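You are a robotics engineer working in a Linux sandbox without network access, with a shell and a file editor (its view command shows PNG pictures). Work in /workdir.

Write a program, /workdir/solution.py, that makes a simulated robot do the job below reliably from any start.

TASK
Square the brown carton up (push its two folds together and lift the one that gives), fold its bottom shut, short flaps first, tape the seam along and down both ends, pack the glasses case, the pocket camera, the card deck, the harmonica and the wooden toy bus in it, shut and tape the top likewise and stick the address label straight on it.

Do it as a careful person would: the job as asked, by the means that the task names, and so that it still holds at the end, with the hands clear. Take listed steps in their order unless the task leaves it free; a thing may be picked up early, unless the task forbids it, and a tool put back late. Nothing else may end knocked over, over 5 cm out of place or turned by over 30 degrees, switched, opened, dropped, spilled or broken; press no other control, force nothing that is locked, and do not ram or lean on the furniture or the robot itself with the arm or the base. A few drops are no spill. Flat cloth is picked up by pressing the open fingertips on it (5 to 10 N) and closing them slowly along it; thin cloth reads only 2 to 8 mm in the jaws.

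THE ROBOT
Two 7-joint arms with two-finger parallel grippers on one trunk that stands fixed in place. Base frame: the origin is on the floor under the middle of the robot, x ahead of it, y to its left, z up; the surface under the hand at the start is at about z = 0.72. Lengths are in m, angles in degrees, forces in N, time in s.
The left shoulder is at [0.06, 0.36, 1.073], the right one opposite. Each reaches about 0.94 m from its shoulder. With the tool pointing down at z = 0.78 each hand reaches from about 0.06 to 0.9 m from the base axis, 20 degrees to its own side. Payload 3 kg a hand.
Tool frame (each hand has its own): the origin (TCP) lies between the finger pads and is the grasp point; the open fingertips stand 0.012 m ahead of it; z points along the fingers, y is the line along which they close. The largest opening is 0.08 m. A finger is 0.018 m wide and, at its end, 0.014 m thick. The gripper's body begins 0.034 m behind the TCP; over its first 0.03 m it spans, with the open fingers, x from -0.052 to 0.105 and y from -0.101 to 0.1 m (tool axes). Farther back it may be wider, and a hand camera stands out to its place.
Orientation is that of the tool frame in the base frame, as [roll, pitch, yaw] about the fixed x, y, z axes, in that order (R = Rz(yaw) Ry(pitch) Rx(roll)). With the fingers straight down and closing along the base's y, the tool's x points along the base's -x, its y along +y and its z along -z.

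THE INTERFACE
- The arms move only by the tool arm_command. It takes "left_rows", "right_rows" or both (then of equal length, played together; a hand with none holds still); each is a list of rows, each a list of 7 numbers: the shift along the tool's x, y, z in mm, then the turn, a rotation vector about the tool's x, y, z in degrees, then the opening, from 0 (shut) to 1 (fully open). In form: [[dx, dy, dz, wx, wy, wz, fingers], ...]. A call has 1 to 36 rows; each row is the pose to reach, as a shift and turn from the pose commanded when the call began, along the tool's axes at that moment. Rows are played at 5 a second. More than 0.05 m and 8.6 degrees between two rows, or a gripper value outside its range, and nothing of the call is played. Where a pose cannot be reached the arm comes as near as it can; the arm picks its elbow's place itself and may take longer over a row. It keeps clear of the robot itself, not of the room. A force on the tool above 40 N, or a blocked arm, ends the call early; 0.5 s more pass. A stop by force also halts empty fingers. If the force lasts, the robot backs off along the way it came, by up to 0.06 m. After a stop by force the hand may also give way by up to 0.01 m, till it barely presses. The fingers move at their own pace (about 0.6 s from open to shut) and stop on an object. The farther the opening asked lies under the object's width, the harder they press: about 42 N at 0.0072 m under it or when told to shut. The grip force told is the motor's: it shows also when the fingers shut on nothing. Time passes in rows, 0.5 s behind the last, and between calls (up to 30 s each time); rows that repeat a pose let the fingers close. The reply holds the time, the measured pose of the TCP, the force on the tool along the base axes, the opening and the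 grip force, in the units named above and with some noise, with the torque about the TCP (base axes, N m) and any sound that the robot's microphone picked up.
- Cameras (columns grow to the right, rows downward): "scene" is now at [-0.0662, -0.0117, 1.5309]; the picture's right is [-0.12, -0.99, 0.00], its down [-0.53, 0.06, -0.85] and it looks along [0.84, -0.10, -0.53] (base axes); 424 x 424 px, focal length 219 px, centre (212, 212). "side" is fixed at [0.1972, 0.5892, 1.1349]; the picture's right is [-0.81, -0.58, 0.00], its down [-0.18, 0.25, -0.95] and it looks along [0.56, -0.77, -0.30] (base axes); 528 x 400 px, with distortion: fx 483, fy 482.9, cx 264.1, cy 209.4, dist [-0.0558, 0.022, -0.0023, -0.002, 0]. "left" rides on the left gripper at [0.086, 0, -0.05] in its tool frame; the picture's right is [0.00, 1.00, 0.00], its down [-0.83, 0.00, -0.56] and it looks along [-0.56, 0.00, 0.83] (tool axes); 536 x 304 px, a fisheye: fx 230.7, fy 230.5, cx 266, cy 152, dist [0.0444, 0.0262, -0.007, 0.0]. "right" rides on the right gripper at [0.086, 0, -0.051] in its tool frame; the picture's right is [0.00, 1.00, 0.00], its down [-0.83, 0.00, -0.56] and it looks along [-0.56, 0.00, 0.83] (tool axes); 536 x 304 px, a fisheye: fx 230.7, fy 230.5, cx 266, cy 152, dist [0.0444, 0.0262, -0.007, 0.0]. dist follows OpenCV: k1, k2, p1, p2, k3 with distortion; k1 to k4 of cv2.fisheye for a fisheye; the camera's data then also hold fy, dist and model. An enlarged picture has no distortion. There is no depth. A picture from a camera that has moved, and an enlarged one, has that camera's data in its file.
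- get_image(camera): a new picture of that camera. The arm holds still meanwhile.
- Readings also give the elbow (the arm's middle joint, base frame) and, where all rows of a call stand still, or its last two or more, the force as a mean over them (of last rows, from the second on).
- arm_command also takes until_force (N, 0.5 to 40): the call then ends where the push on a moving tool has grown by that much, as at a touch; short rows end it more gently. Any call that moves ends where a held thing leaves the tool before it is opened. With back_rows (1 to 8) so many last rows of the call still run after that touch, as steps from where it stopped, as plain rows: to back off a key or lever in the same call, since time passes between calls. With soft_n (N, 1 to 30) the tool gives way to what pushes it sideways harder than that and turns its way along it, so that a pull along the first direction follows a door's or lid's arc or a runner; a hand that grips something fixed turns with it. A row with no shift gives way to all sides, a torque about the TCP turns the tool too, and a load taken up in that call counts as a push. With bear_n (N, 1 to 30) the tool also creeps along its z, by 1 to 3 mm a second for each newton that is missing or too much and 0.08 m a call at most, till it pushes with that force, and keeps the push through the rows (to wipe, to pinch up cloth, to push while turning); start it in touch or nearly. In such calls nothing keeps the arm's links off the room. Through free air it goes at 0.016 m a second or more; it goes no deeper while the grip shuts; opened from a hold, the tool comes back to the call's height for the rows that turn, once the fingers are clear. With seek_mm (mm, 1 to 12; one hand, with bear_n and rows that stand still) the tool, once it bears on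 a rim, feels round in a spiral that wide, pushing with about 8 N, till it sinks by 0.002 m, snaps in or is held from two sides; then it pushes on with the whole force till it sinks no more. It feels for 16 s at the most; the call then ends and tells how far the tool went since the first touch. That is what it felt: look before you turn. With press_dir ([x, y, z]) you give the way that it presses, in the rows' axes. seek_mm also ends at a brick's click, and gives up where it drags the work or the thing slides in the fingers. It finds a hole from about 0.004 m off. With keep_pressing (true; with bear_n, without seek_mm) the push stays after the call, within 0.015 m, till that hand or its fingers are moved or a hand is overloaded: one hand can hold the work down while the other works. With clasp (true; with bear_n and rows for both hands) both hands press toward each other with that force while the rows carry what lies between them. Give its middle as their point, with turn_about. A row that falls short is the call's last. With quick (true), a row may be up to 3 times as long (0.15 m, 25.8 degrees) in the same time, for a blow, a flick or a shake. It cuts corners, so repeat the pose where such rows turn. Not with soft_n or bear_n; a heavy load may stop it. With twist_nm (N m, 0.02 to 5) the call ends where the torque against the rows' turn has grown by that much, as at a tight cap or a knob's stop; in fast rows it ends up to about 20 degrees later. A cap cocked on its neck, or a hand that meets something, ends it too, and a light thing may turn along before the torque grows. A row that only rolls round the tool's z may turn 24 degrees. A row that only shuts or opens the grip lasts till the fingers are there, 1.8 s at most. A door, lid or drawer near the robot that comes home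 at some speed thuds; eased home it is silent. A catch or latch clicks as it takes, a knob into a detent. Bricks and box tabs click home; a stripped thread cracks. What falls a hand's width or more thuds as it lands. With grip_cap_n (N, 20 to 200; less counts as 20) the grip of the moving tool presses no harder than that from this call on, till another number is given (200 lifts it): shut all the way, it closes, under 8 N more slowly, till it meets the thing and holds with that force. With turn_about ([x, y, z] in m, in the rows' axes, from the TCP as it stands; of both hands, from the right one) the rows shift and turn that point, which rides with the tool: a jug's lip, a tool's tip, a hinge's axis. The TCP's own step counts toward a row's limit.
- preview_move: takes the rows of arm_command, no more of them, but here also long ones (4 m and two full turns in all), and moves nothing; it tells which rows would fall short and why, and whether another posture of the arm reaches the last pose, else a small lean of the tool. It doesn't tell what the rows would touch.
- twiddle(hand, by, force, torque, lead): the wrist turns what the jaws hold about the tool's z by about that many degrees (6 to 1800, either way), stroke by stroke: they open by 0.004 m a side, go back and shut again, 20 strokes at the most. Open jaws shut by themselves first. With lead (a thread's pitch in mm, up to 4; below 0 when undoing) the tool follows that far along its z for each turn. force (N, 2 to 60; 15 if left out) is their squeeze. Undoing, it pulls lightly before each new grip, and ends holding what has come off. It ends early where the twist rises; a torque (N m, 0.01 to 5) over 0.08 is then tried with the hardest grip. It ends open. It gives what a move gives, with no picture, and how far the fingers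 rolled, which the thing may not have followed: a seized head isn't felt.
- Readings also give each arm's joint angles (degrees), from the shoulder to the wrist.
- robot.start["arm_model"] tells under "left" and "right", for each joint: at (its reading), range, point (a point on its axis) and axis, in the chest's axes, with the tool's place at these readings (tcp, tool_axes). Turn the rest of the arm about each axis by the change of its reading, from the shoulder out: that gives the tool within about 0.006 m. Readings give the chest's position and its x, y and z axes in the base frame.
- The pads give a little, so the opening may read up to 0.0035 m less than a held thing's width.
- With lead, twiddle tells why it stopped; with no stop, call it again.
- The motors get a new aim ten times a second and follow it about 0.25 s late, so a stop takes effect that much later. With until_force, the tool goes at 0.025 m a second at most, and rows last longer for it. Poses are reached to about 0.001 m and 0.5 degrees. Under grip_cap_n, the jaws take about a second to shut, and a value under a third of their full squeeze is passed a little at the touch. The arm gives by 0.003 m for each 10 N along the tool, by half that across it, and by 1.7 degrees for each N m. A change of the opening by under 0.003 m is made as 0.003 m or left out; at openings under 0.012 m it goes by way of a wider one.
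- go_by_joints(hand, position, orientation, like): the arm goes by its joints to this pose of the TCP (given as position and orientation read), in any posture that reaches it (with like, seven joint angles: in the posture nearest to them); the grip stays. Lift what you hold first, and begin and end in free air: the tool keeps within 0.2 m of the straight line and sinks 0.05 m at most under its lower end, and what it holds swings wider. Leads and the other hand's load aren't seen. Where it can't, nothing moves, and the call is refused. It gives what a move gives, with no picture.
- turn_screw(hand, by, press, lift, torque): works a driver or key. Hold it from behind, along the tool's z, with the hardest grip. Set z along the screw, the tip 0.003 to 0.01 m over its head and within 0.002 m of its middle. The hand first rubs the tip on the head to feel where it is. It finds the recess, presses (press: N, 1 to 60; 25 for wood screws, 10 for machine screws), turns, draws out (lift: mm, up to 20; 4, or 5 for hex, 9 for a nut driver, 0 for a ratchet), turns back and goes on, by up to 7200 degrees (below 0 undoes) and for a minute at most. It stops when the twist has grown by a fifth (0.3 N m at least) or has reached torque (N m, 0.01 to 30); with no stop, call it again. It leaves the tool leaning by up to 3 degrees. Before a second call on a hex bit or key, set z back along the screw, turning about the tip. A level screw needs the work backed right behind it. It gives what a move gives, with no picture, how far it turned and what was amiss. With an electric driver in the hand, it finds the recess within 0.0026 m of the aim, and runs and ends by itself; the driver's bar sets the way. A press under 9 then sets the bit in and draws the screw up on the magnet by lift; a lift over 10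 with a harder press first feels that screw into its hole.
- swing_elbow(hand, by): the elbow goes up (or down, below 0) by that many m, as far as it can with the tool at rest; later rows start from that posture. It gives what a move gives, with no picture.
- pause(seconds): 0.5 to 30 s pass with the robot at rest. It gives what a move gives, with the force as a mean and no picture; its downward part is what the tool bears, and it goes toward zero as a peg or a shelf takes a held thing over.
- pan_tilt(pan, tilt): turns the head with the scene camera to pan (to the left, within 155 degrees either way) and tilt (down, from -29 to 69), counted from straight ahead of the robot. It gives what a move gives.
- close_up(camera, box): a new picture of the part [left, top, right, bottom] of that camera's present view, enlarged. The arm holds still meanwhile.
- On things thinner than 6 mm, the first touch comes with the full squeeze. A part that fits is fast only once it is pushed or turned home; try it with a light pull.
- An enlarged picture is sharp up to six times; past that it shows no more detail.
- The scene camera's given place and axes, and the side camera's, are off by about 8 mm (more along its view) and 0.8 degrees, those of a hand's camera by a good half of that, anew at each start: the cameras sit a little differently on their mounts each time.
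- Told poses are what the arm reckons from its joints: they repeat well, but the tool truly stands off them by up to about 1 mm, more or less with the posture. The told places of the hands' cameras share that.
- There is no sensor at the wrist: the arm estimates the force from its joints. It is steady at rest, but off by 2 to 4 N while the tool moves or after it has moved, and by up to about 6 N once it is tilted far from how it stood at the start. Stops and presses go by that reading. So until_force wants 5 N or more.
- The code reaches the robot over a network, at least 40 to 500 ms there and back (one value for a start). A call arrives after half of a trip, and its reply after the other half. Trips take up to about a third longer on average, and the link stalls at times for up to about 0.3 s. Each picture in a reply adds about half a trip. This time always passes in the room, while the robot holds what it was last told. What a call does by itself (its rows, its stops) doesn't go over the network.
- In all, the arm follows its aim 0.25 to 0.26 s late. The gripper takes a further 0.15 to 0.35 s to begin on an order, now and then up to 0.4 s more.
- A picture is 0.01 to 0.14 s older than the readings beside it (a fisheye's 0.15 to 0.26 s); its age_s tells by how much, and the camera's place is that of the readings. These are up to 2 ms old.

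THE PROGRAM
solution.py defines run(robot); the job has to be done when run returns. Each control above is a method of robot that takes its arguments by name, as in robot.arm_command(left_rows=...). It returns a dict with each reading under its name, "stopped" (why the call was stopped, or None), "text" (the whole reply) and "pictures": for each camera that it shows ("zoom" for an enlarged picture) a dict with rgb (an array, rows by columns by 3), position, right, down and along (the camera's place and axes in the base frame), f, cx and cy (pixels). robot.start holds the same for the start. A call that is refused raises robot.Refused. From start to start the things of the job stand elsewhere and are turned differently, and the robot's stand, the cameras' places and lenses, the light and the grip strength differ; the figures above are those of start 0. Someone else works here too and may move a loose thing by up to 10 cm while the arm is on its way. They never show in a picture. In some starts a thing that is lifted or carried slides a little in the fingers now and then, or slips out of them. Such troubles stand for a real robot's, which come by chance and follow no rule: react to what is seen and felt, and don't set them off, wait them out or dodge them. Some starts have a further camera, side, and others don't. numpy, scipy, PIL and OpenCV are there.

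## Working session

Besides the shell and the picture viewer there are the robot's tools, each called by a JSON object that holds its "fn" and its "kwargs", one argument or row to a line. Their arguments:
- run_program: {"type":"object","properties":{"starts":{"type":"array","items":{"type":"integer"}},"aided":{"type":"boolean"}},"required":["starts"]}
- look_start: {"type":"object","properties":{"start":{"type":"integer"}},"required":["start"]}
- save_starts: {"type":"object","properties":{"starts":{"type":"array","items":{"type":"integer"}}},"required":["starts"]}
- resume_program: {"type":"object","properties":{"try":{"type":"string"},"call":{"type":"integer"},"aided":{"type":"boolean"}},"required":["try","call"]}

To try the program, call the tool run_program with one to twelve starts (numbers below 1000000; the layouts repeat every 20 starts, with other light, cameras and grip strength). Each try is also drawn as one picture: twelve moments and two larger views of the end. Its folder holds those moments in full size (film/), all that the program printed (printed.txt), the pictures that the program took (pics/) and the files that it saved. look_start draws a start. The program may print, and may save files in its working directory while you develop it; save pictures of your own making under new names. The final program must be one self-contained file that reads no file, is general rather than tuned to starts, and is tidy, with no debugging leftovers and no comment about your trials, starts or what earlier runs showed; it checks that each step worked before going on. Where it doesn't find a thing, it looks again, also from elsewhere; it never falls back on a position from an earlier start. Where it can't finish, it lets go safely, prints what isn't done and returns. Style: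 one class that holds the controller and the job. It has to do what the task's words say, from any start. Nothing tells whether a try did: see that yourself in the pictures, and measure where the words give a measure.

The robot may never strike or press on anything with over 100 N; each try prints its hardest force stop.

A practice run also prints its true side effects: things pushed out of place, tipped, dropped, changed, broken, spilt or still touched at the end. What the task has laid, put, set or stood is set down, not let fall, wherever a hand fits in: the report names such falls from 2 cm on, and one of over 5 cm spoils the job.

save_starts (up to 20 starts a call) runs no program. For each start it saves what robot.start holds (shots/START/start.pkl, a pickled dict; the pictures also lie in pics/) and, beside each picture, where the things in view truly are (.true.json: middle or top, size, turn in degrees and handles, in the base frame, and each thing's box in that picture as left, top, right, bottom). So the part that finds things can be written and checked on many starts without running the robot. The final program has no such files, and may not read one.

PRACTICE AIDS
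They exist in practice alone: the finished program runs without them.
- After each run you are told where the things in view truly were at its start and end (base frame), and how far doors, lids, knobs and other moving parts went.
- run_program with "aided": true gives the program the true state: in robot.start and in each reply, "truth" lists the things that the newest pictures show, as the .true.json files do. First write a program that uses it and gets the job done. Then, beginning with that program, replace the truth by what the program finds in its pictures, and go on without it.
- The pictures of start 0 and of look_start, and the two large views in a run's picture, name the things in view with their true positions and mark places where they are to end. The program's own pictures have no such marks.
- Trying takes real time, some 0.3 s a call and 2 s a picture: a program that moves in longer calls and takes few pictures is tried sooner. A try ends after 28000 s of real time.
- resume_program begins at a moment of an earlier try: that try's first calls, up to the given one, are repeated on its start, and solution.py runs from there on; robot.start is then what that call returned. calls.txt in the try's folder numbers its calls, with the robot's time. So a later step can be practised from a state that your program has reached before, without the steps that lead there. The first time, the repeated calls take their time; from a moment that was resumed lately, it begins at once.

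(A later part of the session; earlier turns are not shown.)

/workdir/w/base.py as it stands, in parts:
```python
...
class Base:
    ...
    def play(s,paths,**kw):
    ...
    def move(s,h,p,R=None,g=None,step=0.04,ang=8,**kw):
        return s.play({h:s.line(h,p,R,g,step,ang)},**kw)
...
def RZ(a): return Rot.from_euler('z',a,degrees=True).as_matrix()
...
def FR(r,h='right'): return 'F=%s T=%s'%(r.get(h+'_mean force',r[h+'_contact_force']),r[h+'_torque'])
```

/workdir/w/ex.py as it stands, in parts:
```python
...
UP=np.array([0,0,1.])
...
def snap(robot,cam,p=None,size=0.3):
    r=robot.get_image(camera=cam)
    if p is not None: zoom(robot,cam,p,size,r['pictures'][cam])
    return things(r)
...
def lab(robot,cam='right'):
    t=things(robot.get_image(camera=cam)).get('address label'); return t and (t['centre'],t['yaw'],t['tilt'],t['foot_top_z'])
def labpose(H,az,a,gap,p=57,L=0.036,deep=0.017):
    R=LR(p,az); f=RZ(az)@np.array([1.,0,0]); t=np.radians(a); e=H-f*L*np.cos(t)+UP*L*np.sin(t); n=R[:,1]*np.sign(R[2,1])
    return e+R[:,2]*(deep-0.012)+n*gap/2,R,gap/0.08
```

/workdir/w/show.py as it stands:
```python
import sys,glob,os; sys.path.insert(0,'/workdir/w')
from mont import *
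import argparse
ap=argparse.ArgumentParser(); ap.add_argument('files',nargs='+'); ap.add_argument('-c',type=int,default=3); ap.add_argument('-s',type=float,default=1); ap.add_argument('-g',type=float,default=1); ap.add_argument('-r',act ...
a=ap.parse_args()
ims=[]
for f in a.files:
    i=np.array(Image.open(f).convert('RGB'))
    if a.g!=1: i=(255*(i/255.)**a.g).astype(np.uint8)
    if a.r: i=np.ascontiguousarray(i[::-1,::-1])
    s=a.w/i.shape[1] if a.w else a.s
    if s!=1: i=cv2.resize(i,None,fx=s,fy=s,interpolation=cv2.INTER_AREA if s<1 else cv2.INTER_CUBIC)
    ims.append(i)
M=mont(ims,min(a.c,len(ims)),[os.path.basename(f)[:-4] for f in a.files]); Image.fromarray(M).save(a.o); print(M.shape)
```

{"fn": "resume_program", "kwargs": {
  "try": "058_start1",
  "call": 397,
  "aided": true
}}

```text
start 1: the program ran to its end; ended at 761 s after 33 calls; force stops 0; side effects: parcel label is still touched; picture: runs/063_start1/film.png
truly, at the start (base frame, m): brown carton middle [0.705, -0.11, 0.731], turned -90.0 degrees; glasses case middle [0.87, 0.12, 0.746], turned -90.0 degrees; brown carton inside top [0.66, -0.11, 0.812], turned -90.0 degrees; pocket camera middle [0.77, 0.195, 0.743], turned -90.0 degrees; card deck middle [0.77, 0.074, 0.738], turned -90.0 degrees; harmonica middle [0.66, 0.12, 0.739], turned -90.0 degrees; wooden toy bus middle [0.695, -0.465, 0.746], turned -90.0 degrees; address label middle [0.825, -0.475, 0.804], turned -90.0 degrees; brown carton back bottom flap middle [0.614, -0.27, 0.74], turned to 0.0 degrees (shut 90.0, open 0.0); brown carton front bottom flap middle [0.614, -0.11, 0.731], turned to 0.0 degrees (shut 90.0, open 0.0); brown carton left bottom flap middle [0.618, -0.08, 0.737],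 turned to 0.0 degrees (shut 90.0, open 0.0); brown carton back wall middle [0.705, -0.27, 0.74], turned to 178.0 degrees (shut 90.0, open 0.0); brown carton left wall middle [0.705, -0.08, 0.737], turned to 2.0 degrees (shut 90.0, open 0.0); green work board middle [0.735, -0.21, 0.724], turned -90.0 degrees; brown carton back top flap middle [0.796, -0.27, 0.74], turned to 0.0 degrees (shut 90.0, open 0.0); brown carton left top flap middle [0.792, -0.08, 0.737], turned to 0.0 degrees (shut 90.0, open 0.0)
truly, at the end (base frame, m): brown carton middle [0.68, -0.253, 0.781], turned 164.0 degrees; address label middle [0.78, -0.476, 0.905], turned -90.0 degrees; label feeder middle [0.851, -0.476, 0.766], turned -90.0 degrees; red tape gun middle [0.731, -0.606, 0.758], turned 0.0 degrees; brown carton front top flap middle [0.692, -0.214, 0.832], turned to 90.2 degrees (shut 90.0, open 0.0); brown carton left top flap middle [0.772, -0.194, 0.828], turned to 90.0 degrees (shut 90.0, open 0.0); brown carton left wall middle [0.811, -0.206, 0.781], turned to 90.4 degrees (shut 90.0, open 0.0); brown carton front bottom flap middle [0.692, -0.214, 0.731], turned to 90.0 degrees (shut 90.0, open 0.0); green work board middle [0.735, -0.211, 0.724], turned -90.0 degrees; brown carton back top flap middle [0.715, -0.136, 0.832], turned to 90.3 degrees (shut 90.0, open 0.0); brown carton right top flap middle [0.635, -0.156, 0.828], turned to 90.0 degrees (shut 90.0, open 0.0); carton leaflet middle [1.121, -0.454, 0.853], turned -100.0 degrees; brown carton right wall middle [0.596, -0.144, 0.781], turned to 90.4 degrees (shut 90.0, open 0.0); brown carton back wall middle [0.727, -0.096, 0.781], turned to 89.6 degrees (shut 90.0, open 0.0); small soap dish middle [0.785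, 0.43, 0.732], turned -90.0 degrees
truly, parts that move: brown carton back bottom flap turns from 90 (shut) to 0 (open) degrees: 0 at the start, 0 to 0 on the way, 0 at the end; brown carton front bottom flap turns from 90 (shut) to 0 (open) degrees: 0 at the start, 0 to 90 on the way, 90 at the end; brown carton left bottom flap turns from 90 (shut) to 0 (open) degrees: 0 at the start, 0 to 0 on the way, 0 at the end; brown carton back wall turns from 90 (shut) to 0 (open) degrees: 178 at the start, 89.6 to 178 on the way, 89.6 at the end; brown carton left wall turns from 90 (shut) to 0 (open) degrees: 2 at the start, 2 to 90.4 on the way, 90.4 at the end; brown carton back top flap turns from 90 (shut) to 0 (open) degrees: 0 at the start, 0 to 90.3 on the way, 90.3 at the end; brown carton left top flap turns from 90 (shut) to 0 (open) degrees: 0 at the start, 0 to 90 on the way, 90 at the end; brown carton right top flap turns from 90 (shut) to 0 (open) degrees: 90 at the start, 90 to 90 on the way, 90 at the end
r t=744.2 p=[0.7877, -0.4757, 0.8061] F=[-0.7, 0.9, 1.1] T=[-0.26, -0.07, -0.1] gap=0.0402 q=[-16, 48, 9, 102, 10, -2, -113] ([0.825, -0.476, 0.804], -90.0, 0, [0.803, 0.805])
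F=[0.4, 0.0, -0.7] T=[-0.16, 0.01, -0.16] ([0.827, -0.476, 0.813], -90.0, 0, [0.804, 0.822])
F=[-0.2, 0.1, -0.8] T=[-0.25, -0.07, -0.15] ([0.832, -0.476, 0.82], -90.0, 0, [0.804, 0.835])
r t=750.7 p=[0.7874, -0.4758, 0.8305] F=[2.5, 2.2, 4.0] T=[-0.19, 0.02, 0.02] gap=0.0004 q=[-16, 44, 9, 104, 10, -1, -112] ([0.832, -0.476, 0.82], -90.0, 0, [0.804, 0.836])
r t=752.6 p=[0.7872, -0.4755, 0.8453] F=[0.9, -0.2, -1.2] T=[-0.2, -0.03, -0.2] gap=0.0004 q=[-16, 42, 9, 104, 10, 0, -111] ([0.83, -0.476, 0.828], -90.0, 22, [0.804, 0.851])
r t=754.9 p=[0.7871, -0.4754, 0.87] F=[0.7, 0.6, -1.4] T=[-0.1, 0.1, -0.28] gap=0.0004 q=[-16, 39, 8, 105, 10, 2, -110] ([0.826, -0.476, 0.84], -90.0, 38, [0.804, 0.876])
r t=757.8 p=[0.7773, -0.4755, 0.9103] F=[0.2, 0.9, -1.1] T=[-0.26, 0.05, -0.19] gap=0.0004 q=[-16, 33, 9, 109, 9, 5, -110] ([0.8, -0.476, 0.865], -90.0, 64, [0.815, 0.916])
r t=760.6 p=[0.7571, -0.4758, 0.9495] F=[-0.3, 0.2, 0.6] T=[-0.15, -0.01, -0.08] gap=0.0004 q=[-17, 26, 8, 114, 12, 7, -112] ([0.78, -0.476, 0.905], -90.0, 64, [0.854, 0.955])
```

```bash
cd /workdir; tail -1 runs/063_start1/calls.txt; python w/show.py $(ls runs/063_start1/pics/*zoom*.png | tail -6) -c 3 -w 400
```

```text
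430 761.0 s close_up
(800, 1200, 3)
```

View /workdir/w/v.png

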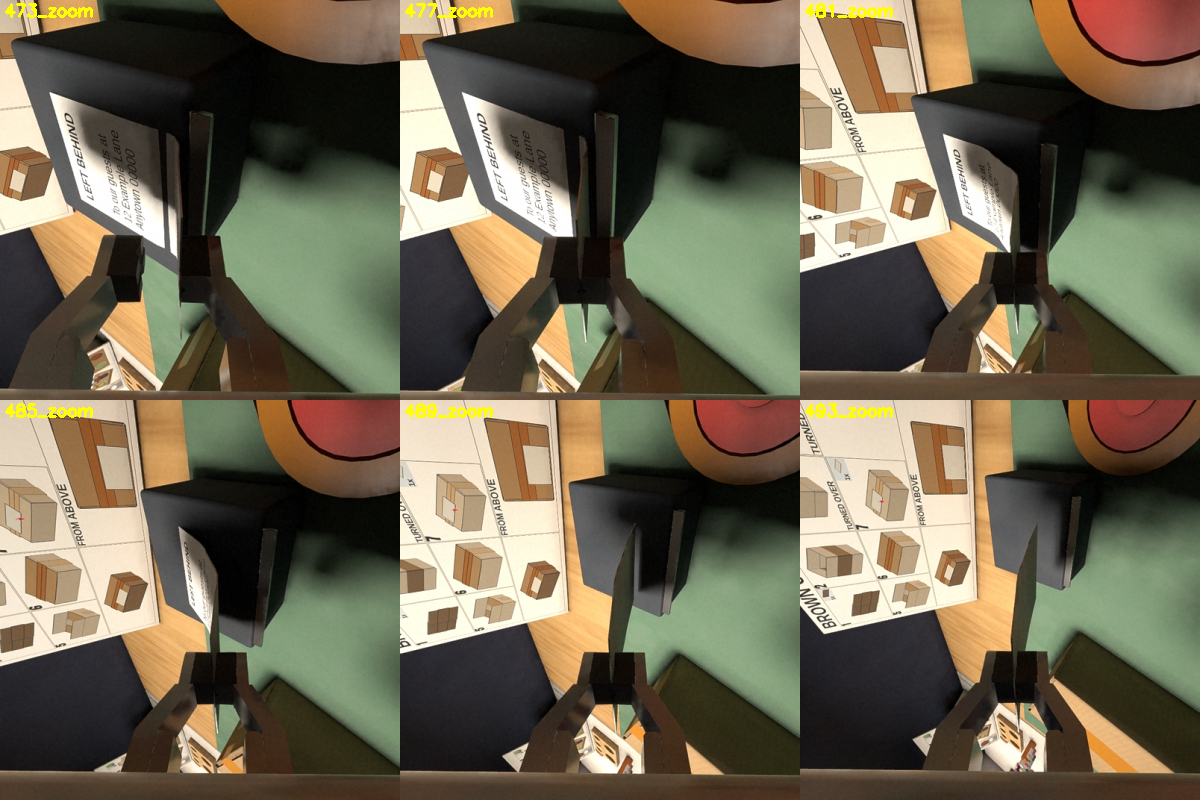

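```bash
cd /workdir
cat w/base.py w/ex.py > solution.py; cat >> solution.py <<'EOF'
def run(robot):
    b=Base(robot); b.g['right']=0; c=np.array([0.7035,-0.1745,0.8338]); az=-15.8; f=RZ(az)@np.array([1.,0,0]); lat=np.cross(UP,f)
    tip=c+f*0.057+lat*0.041
    def P(a,up=0.0):
        t=np.radians(a); H=tip-f*0.075*np.cos(t)+UP*(0.075*np.sin(t)+up+0.001)
        return labpose(H,az,57,0.0,L=0.038,deep=0.019)
    b.move('right',b.P['right']+UP*0.04); b.move('right',*P(65,0.04)); b.move('right',*P(65,0.01),step=0.01); print(lab(robot))
    for A in ((65,60,55,50),(45,40,35,30),(25,20,15,10),(6,3,0)):
        r=b.play({'right':[P(a) for a in A]}); print(A[-1],FR(r),lab(robot)); snap(robot,'right',tip-f*0.05,0.16)
    H=tip-f*0.075+UP*0.001
    r=b.play({'right':[labpose(H,az,57,g,L=0.038,deep=0.019) for g in (0.013,0.013,0.013,0.02,0.02)]}); print('open',FR(r),lab(robot)); snap(robot,'right',tip-f*0.05,0.16)
    p=b.P['right']
    for d in (0.008,0.016,0.03,0.06):
        r=b.move('right',p-b.R['right'][:,2]*d,step=0.004); print(d,FR(r),lab(robot))
    snap(robot,'right',tip-f*0.05,0.2); print('want',tip-f*0.057)
EOF
```

```text
(no output)
```

{"fn": "resume_program", "kwargs": {
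  "try": "063_start1",
  "call": 430,
  "aided": true
}}

```text
start 1: the program ran to its end; ended at 783 s after 34 calls; force stops 0; side effects: parcel label is still touched; picture: runs/064_start1/film.png
truly, at the start (base frame, m): brown carton middle [0.705, -0.11, 0.731], turned -90.0 degrees; glasses case middle [0.87, 0.12, 0.746], turned -90.0 degrees; brown carton inside top [0.66, -0.11, 0.812], turned -90.0 degrees; pocket camera middle [0.77, 0.195, 0.743], turned -90.0 degrees; card deck middle [0.77, 0.074, 0.738], turned -90.0 degrees; harmonica middle [0.66, 0.12, 0.739], turned -90.0 degrees; wooden toy bus middle [0.695, -0.465, 0.746], turned -90.0 degrees; address label middle [0.825, -0.475, 0.804], turned -90.0 degrees; brown carton back bottom flap middle [0.614, -0.27, 0.74], turned to 0.0 degrees (shut 90.0, open 0.0); brown carton front bottom flap middle [0.614, -0.11, 0.731], turned to 0.0 degrees (shut 90.0, open 0.0); brown carton left bottom flap middle [0.618, -0.08, 0.737], turned to 0.0 degrees (shut 90.0, open 0.0); brown carton back wall middle [0.705, -0.27, 0.74], turned to 178.0 degrees (shut 90.0, open 0.0); brown carton left wall middle [0.705, -0.08, 0.737], turned to 2.0 degrees (shut 90.0, open 0.0); green work board middle [0.735, -0.21, 0.724], turned -90.0 degrees; brown carton back top flap middle [0.796, -0.27, 0.74], turned to 0.0 degrees (shut 90.0, open 0.0); brown carton left top flap middle [0.792, -0.08, 0.737], turned to 0.0 degrees (shut 90.0, open 0.0)
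truly, at the end (base frame, m): brown carton middle [0.681, -0.254, 0.781], turned 164.0 degrees; address label middle [0.682, -0.127, 0.875], turned -106.0 degrees; brown carton right top flap middle [0.636, -0.156, 0.828], turned to 89.9 degrees (shut 90.0, open 0.0); brown carton back top flap middle [0.716, -0.136, 0.832], turned to 90.2 degrees (shut 90.0, open 0.0); brown carton front top flap middle [0.692, -0.215, 0.832], turned to 90.2 degrees (shut 90.0, open 0.0); brown carton right wall middle [0.597, -0.144, 0.781], turned to 90.4 degrees (shut 90.0, open 0.0); brown carton back wall middle [0.727, -0.097, 0.781], turned to 89.6 degrees (shut 90.0, open 0.0); brown carton back bottom flap middle [0.716, -0.136, 0.731], turned to 90.0 degrees (shut 90.0, open 0.0); brown carton left wall middle [0.812, -0.206, 0.781], turned to 90.4 degrees (shut 90.0, open 0.0); green work board middle [0.735, -0.211, 0.724], turned -90.0 degrees; small soap dish middle [0.785, 0.43, 0.732], turned -90.0 degrees; label feeder middle [0.851, -0.476, 0.766], turned -90.0 degrees
truly, parts that move: brown carton back bottom flap turns from 90 (shut) to 0 (open) degrees: 0 at the start, 0 to 90 on the way, 90 at the end; brown carton front bottom flap turns from 90 (shut) to 0 (open) degrees: 0 at the start, 0 to 90 on the way, 90 at the end; brown carton left bottom flap turns from 90 (shut) to 0 (open) degrees: 0 at the start, 0 to 0 on the way, 0 at the end; brown carton back wall turns from 90 (shut) to 0 (open) degrees: 178 at the start, 89.6 to 178 on the way, 89.6 at the end; brown carton left wall turns from 90 (shut) to 0 (open) degrees: 2 at the start, 2 to 90.4 on the way, 90.4 at the end; brown carton back top flap turns from 90 (shut) to 0 (open) degrees: 0 at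 the start, 0 to 90.3 on the way, 90.2 at the end; brown carton left top flap turns from 90 (shut) to 0 (open) degrees: 0 at the start, 0 to 90 on the way, 90 at the end; brown carton front top flap turns from 90 (shut) to 0 (open) degrees: 90.3 at the start, 90.2 to 90.3 on the way, 90.2 at the end
([0.743, -0.144, 0.894], -106.0, 65, [0.843, 0.944])
50 F=[1.7, -0.3, 0.6] T=[-0.14, 0.09, -0.13] ([0.736, -0.142, 0.879], -106.0, 53, [0.834, 0.924])
30 F=[0.4, -0.4, 1.5] T=[-0.1, 0.07, 0.02] ([0.728, -0.139, 0.869], -106.0, 38, [0.834, 0.904])
10 F=[0.2, -0.2, 2.1] T=[-0.08, 0.16, 0.08] ([0.722, -0.138, 0.857], -106.0, 20, [0.834, 0.88])
0 F=[-0.4, 0.4, 0.7] T=[-0.22, 0.03, 0.07] ([0.722, -0.138, 0.85], -106.0, 1, [0.834, 0.867])
open F=[-2.0, -0.6, -0.5] T=[-0.25, -0.2, -0.05] ([0.729, -0.14, 0.85], -106.0, 17, [0.833, 0.867])
0.008 F=[0.6, -0.8, -0.6] T=[-0.02, 0.0, -0.15] ([0.723, -0.138, 0.853], -106.0, 20, [0.833, 0.873])
0.016 F=[1.6, 0.5, 0.1] T=[-0.08, 0.13, -0.26] ([0.718, -0.137, 0.856], -106.0, 24, [0.833, 0.879])
0.03 F=[0.5, 0.3, 0.3] T=[-0.2, 0.0, -0.17] ([0.708, -0.134, 0.862], -106.0, 30, [0.833, 0.891])
0.06 F=[0.4, 0.1, -1.1] T=[-0.09, -0.05, -0.2] ([0.682, -0.127, 0.875], -106.0, 47, [0.833, 0.917])
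want [ 0.71466349 -0.13504906  0.8338    ]
```

```bash
cd /workdir; grep -n "" runs/064_start1/calls.txt | sed -n 431,464p | cut -d: -f2 | awk '{printf "%s %s; ",$1,$4}'; python w/show.py $(ls runs/064_start1/pics/*zoom*.png | tail -4) -c 4 -w 330
```

```text
431 arm_command; 432 arm_command; 433 arm_command; 434 get_image; 435 arm_command; 436 get_image; 437 get_image; 438 close_up; 439 arm_command; 440 get_image; 441 get_image; 442 close_up; 443 arm_command; 444 get_image; 445 get_image; 446 close_up; 447 arm_command; 448 get_image; 449 get_image; 450 close_up; 451 arm_command; 452 get_image; 453 get_image; 454 close_up; 455 arm_command; 456 get_image; 457 arm_command; 458 get_image; 459 arm_command; 460 get_image; 461 arm_command; 462 get_image; 463 get_image; 464 close_up; (330, 1320, 3)
```

View /workdir/w/v.png

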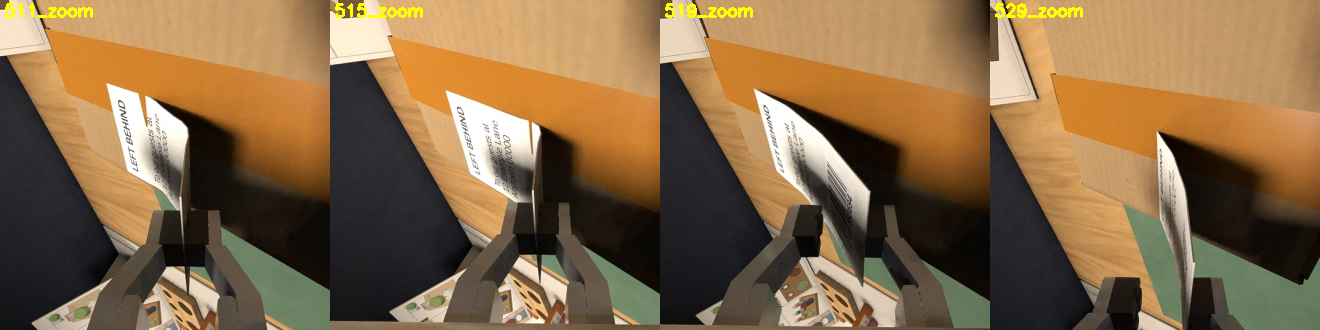

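```bash
cd /workdir; ls; ls w; ls runs | tail -20
```

```text
pics
runs
shots
solution.py
start0
w
base.py
ex.py
k1.py
k2.py
k3.py
k4.py
k5.py
k6.py
kin.py
m_left_a.png
m_left_b.png
m_right_a.png
m_right_b.png
m_scene.png
mont.py
show.py
t1.py
v.png
vis.py
wall.py
045_start1
046_start1
047_start1
048_start1
049_start1
050_start1
051_start1
052_start1
053_start1
054_start1
055_start1
056_start1
057_start1
058_start1
059_start1
060_start1
061_start1
062_start1
063_start1
064_start1
```

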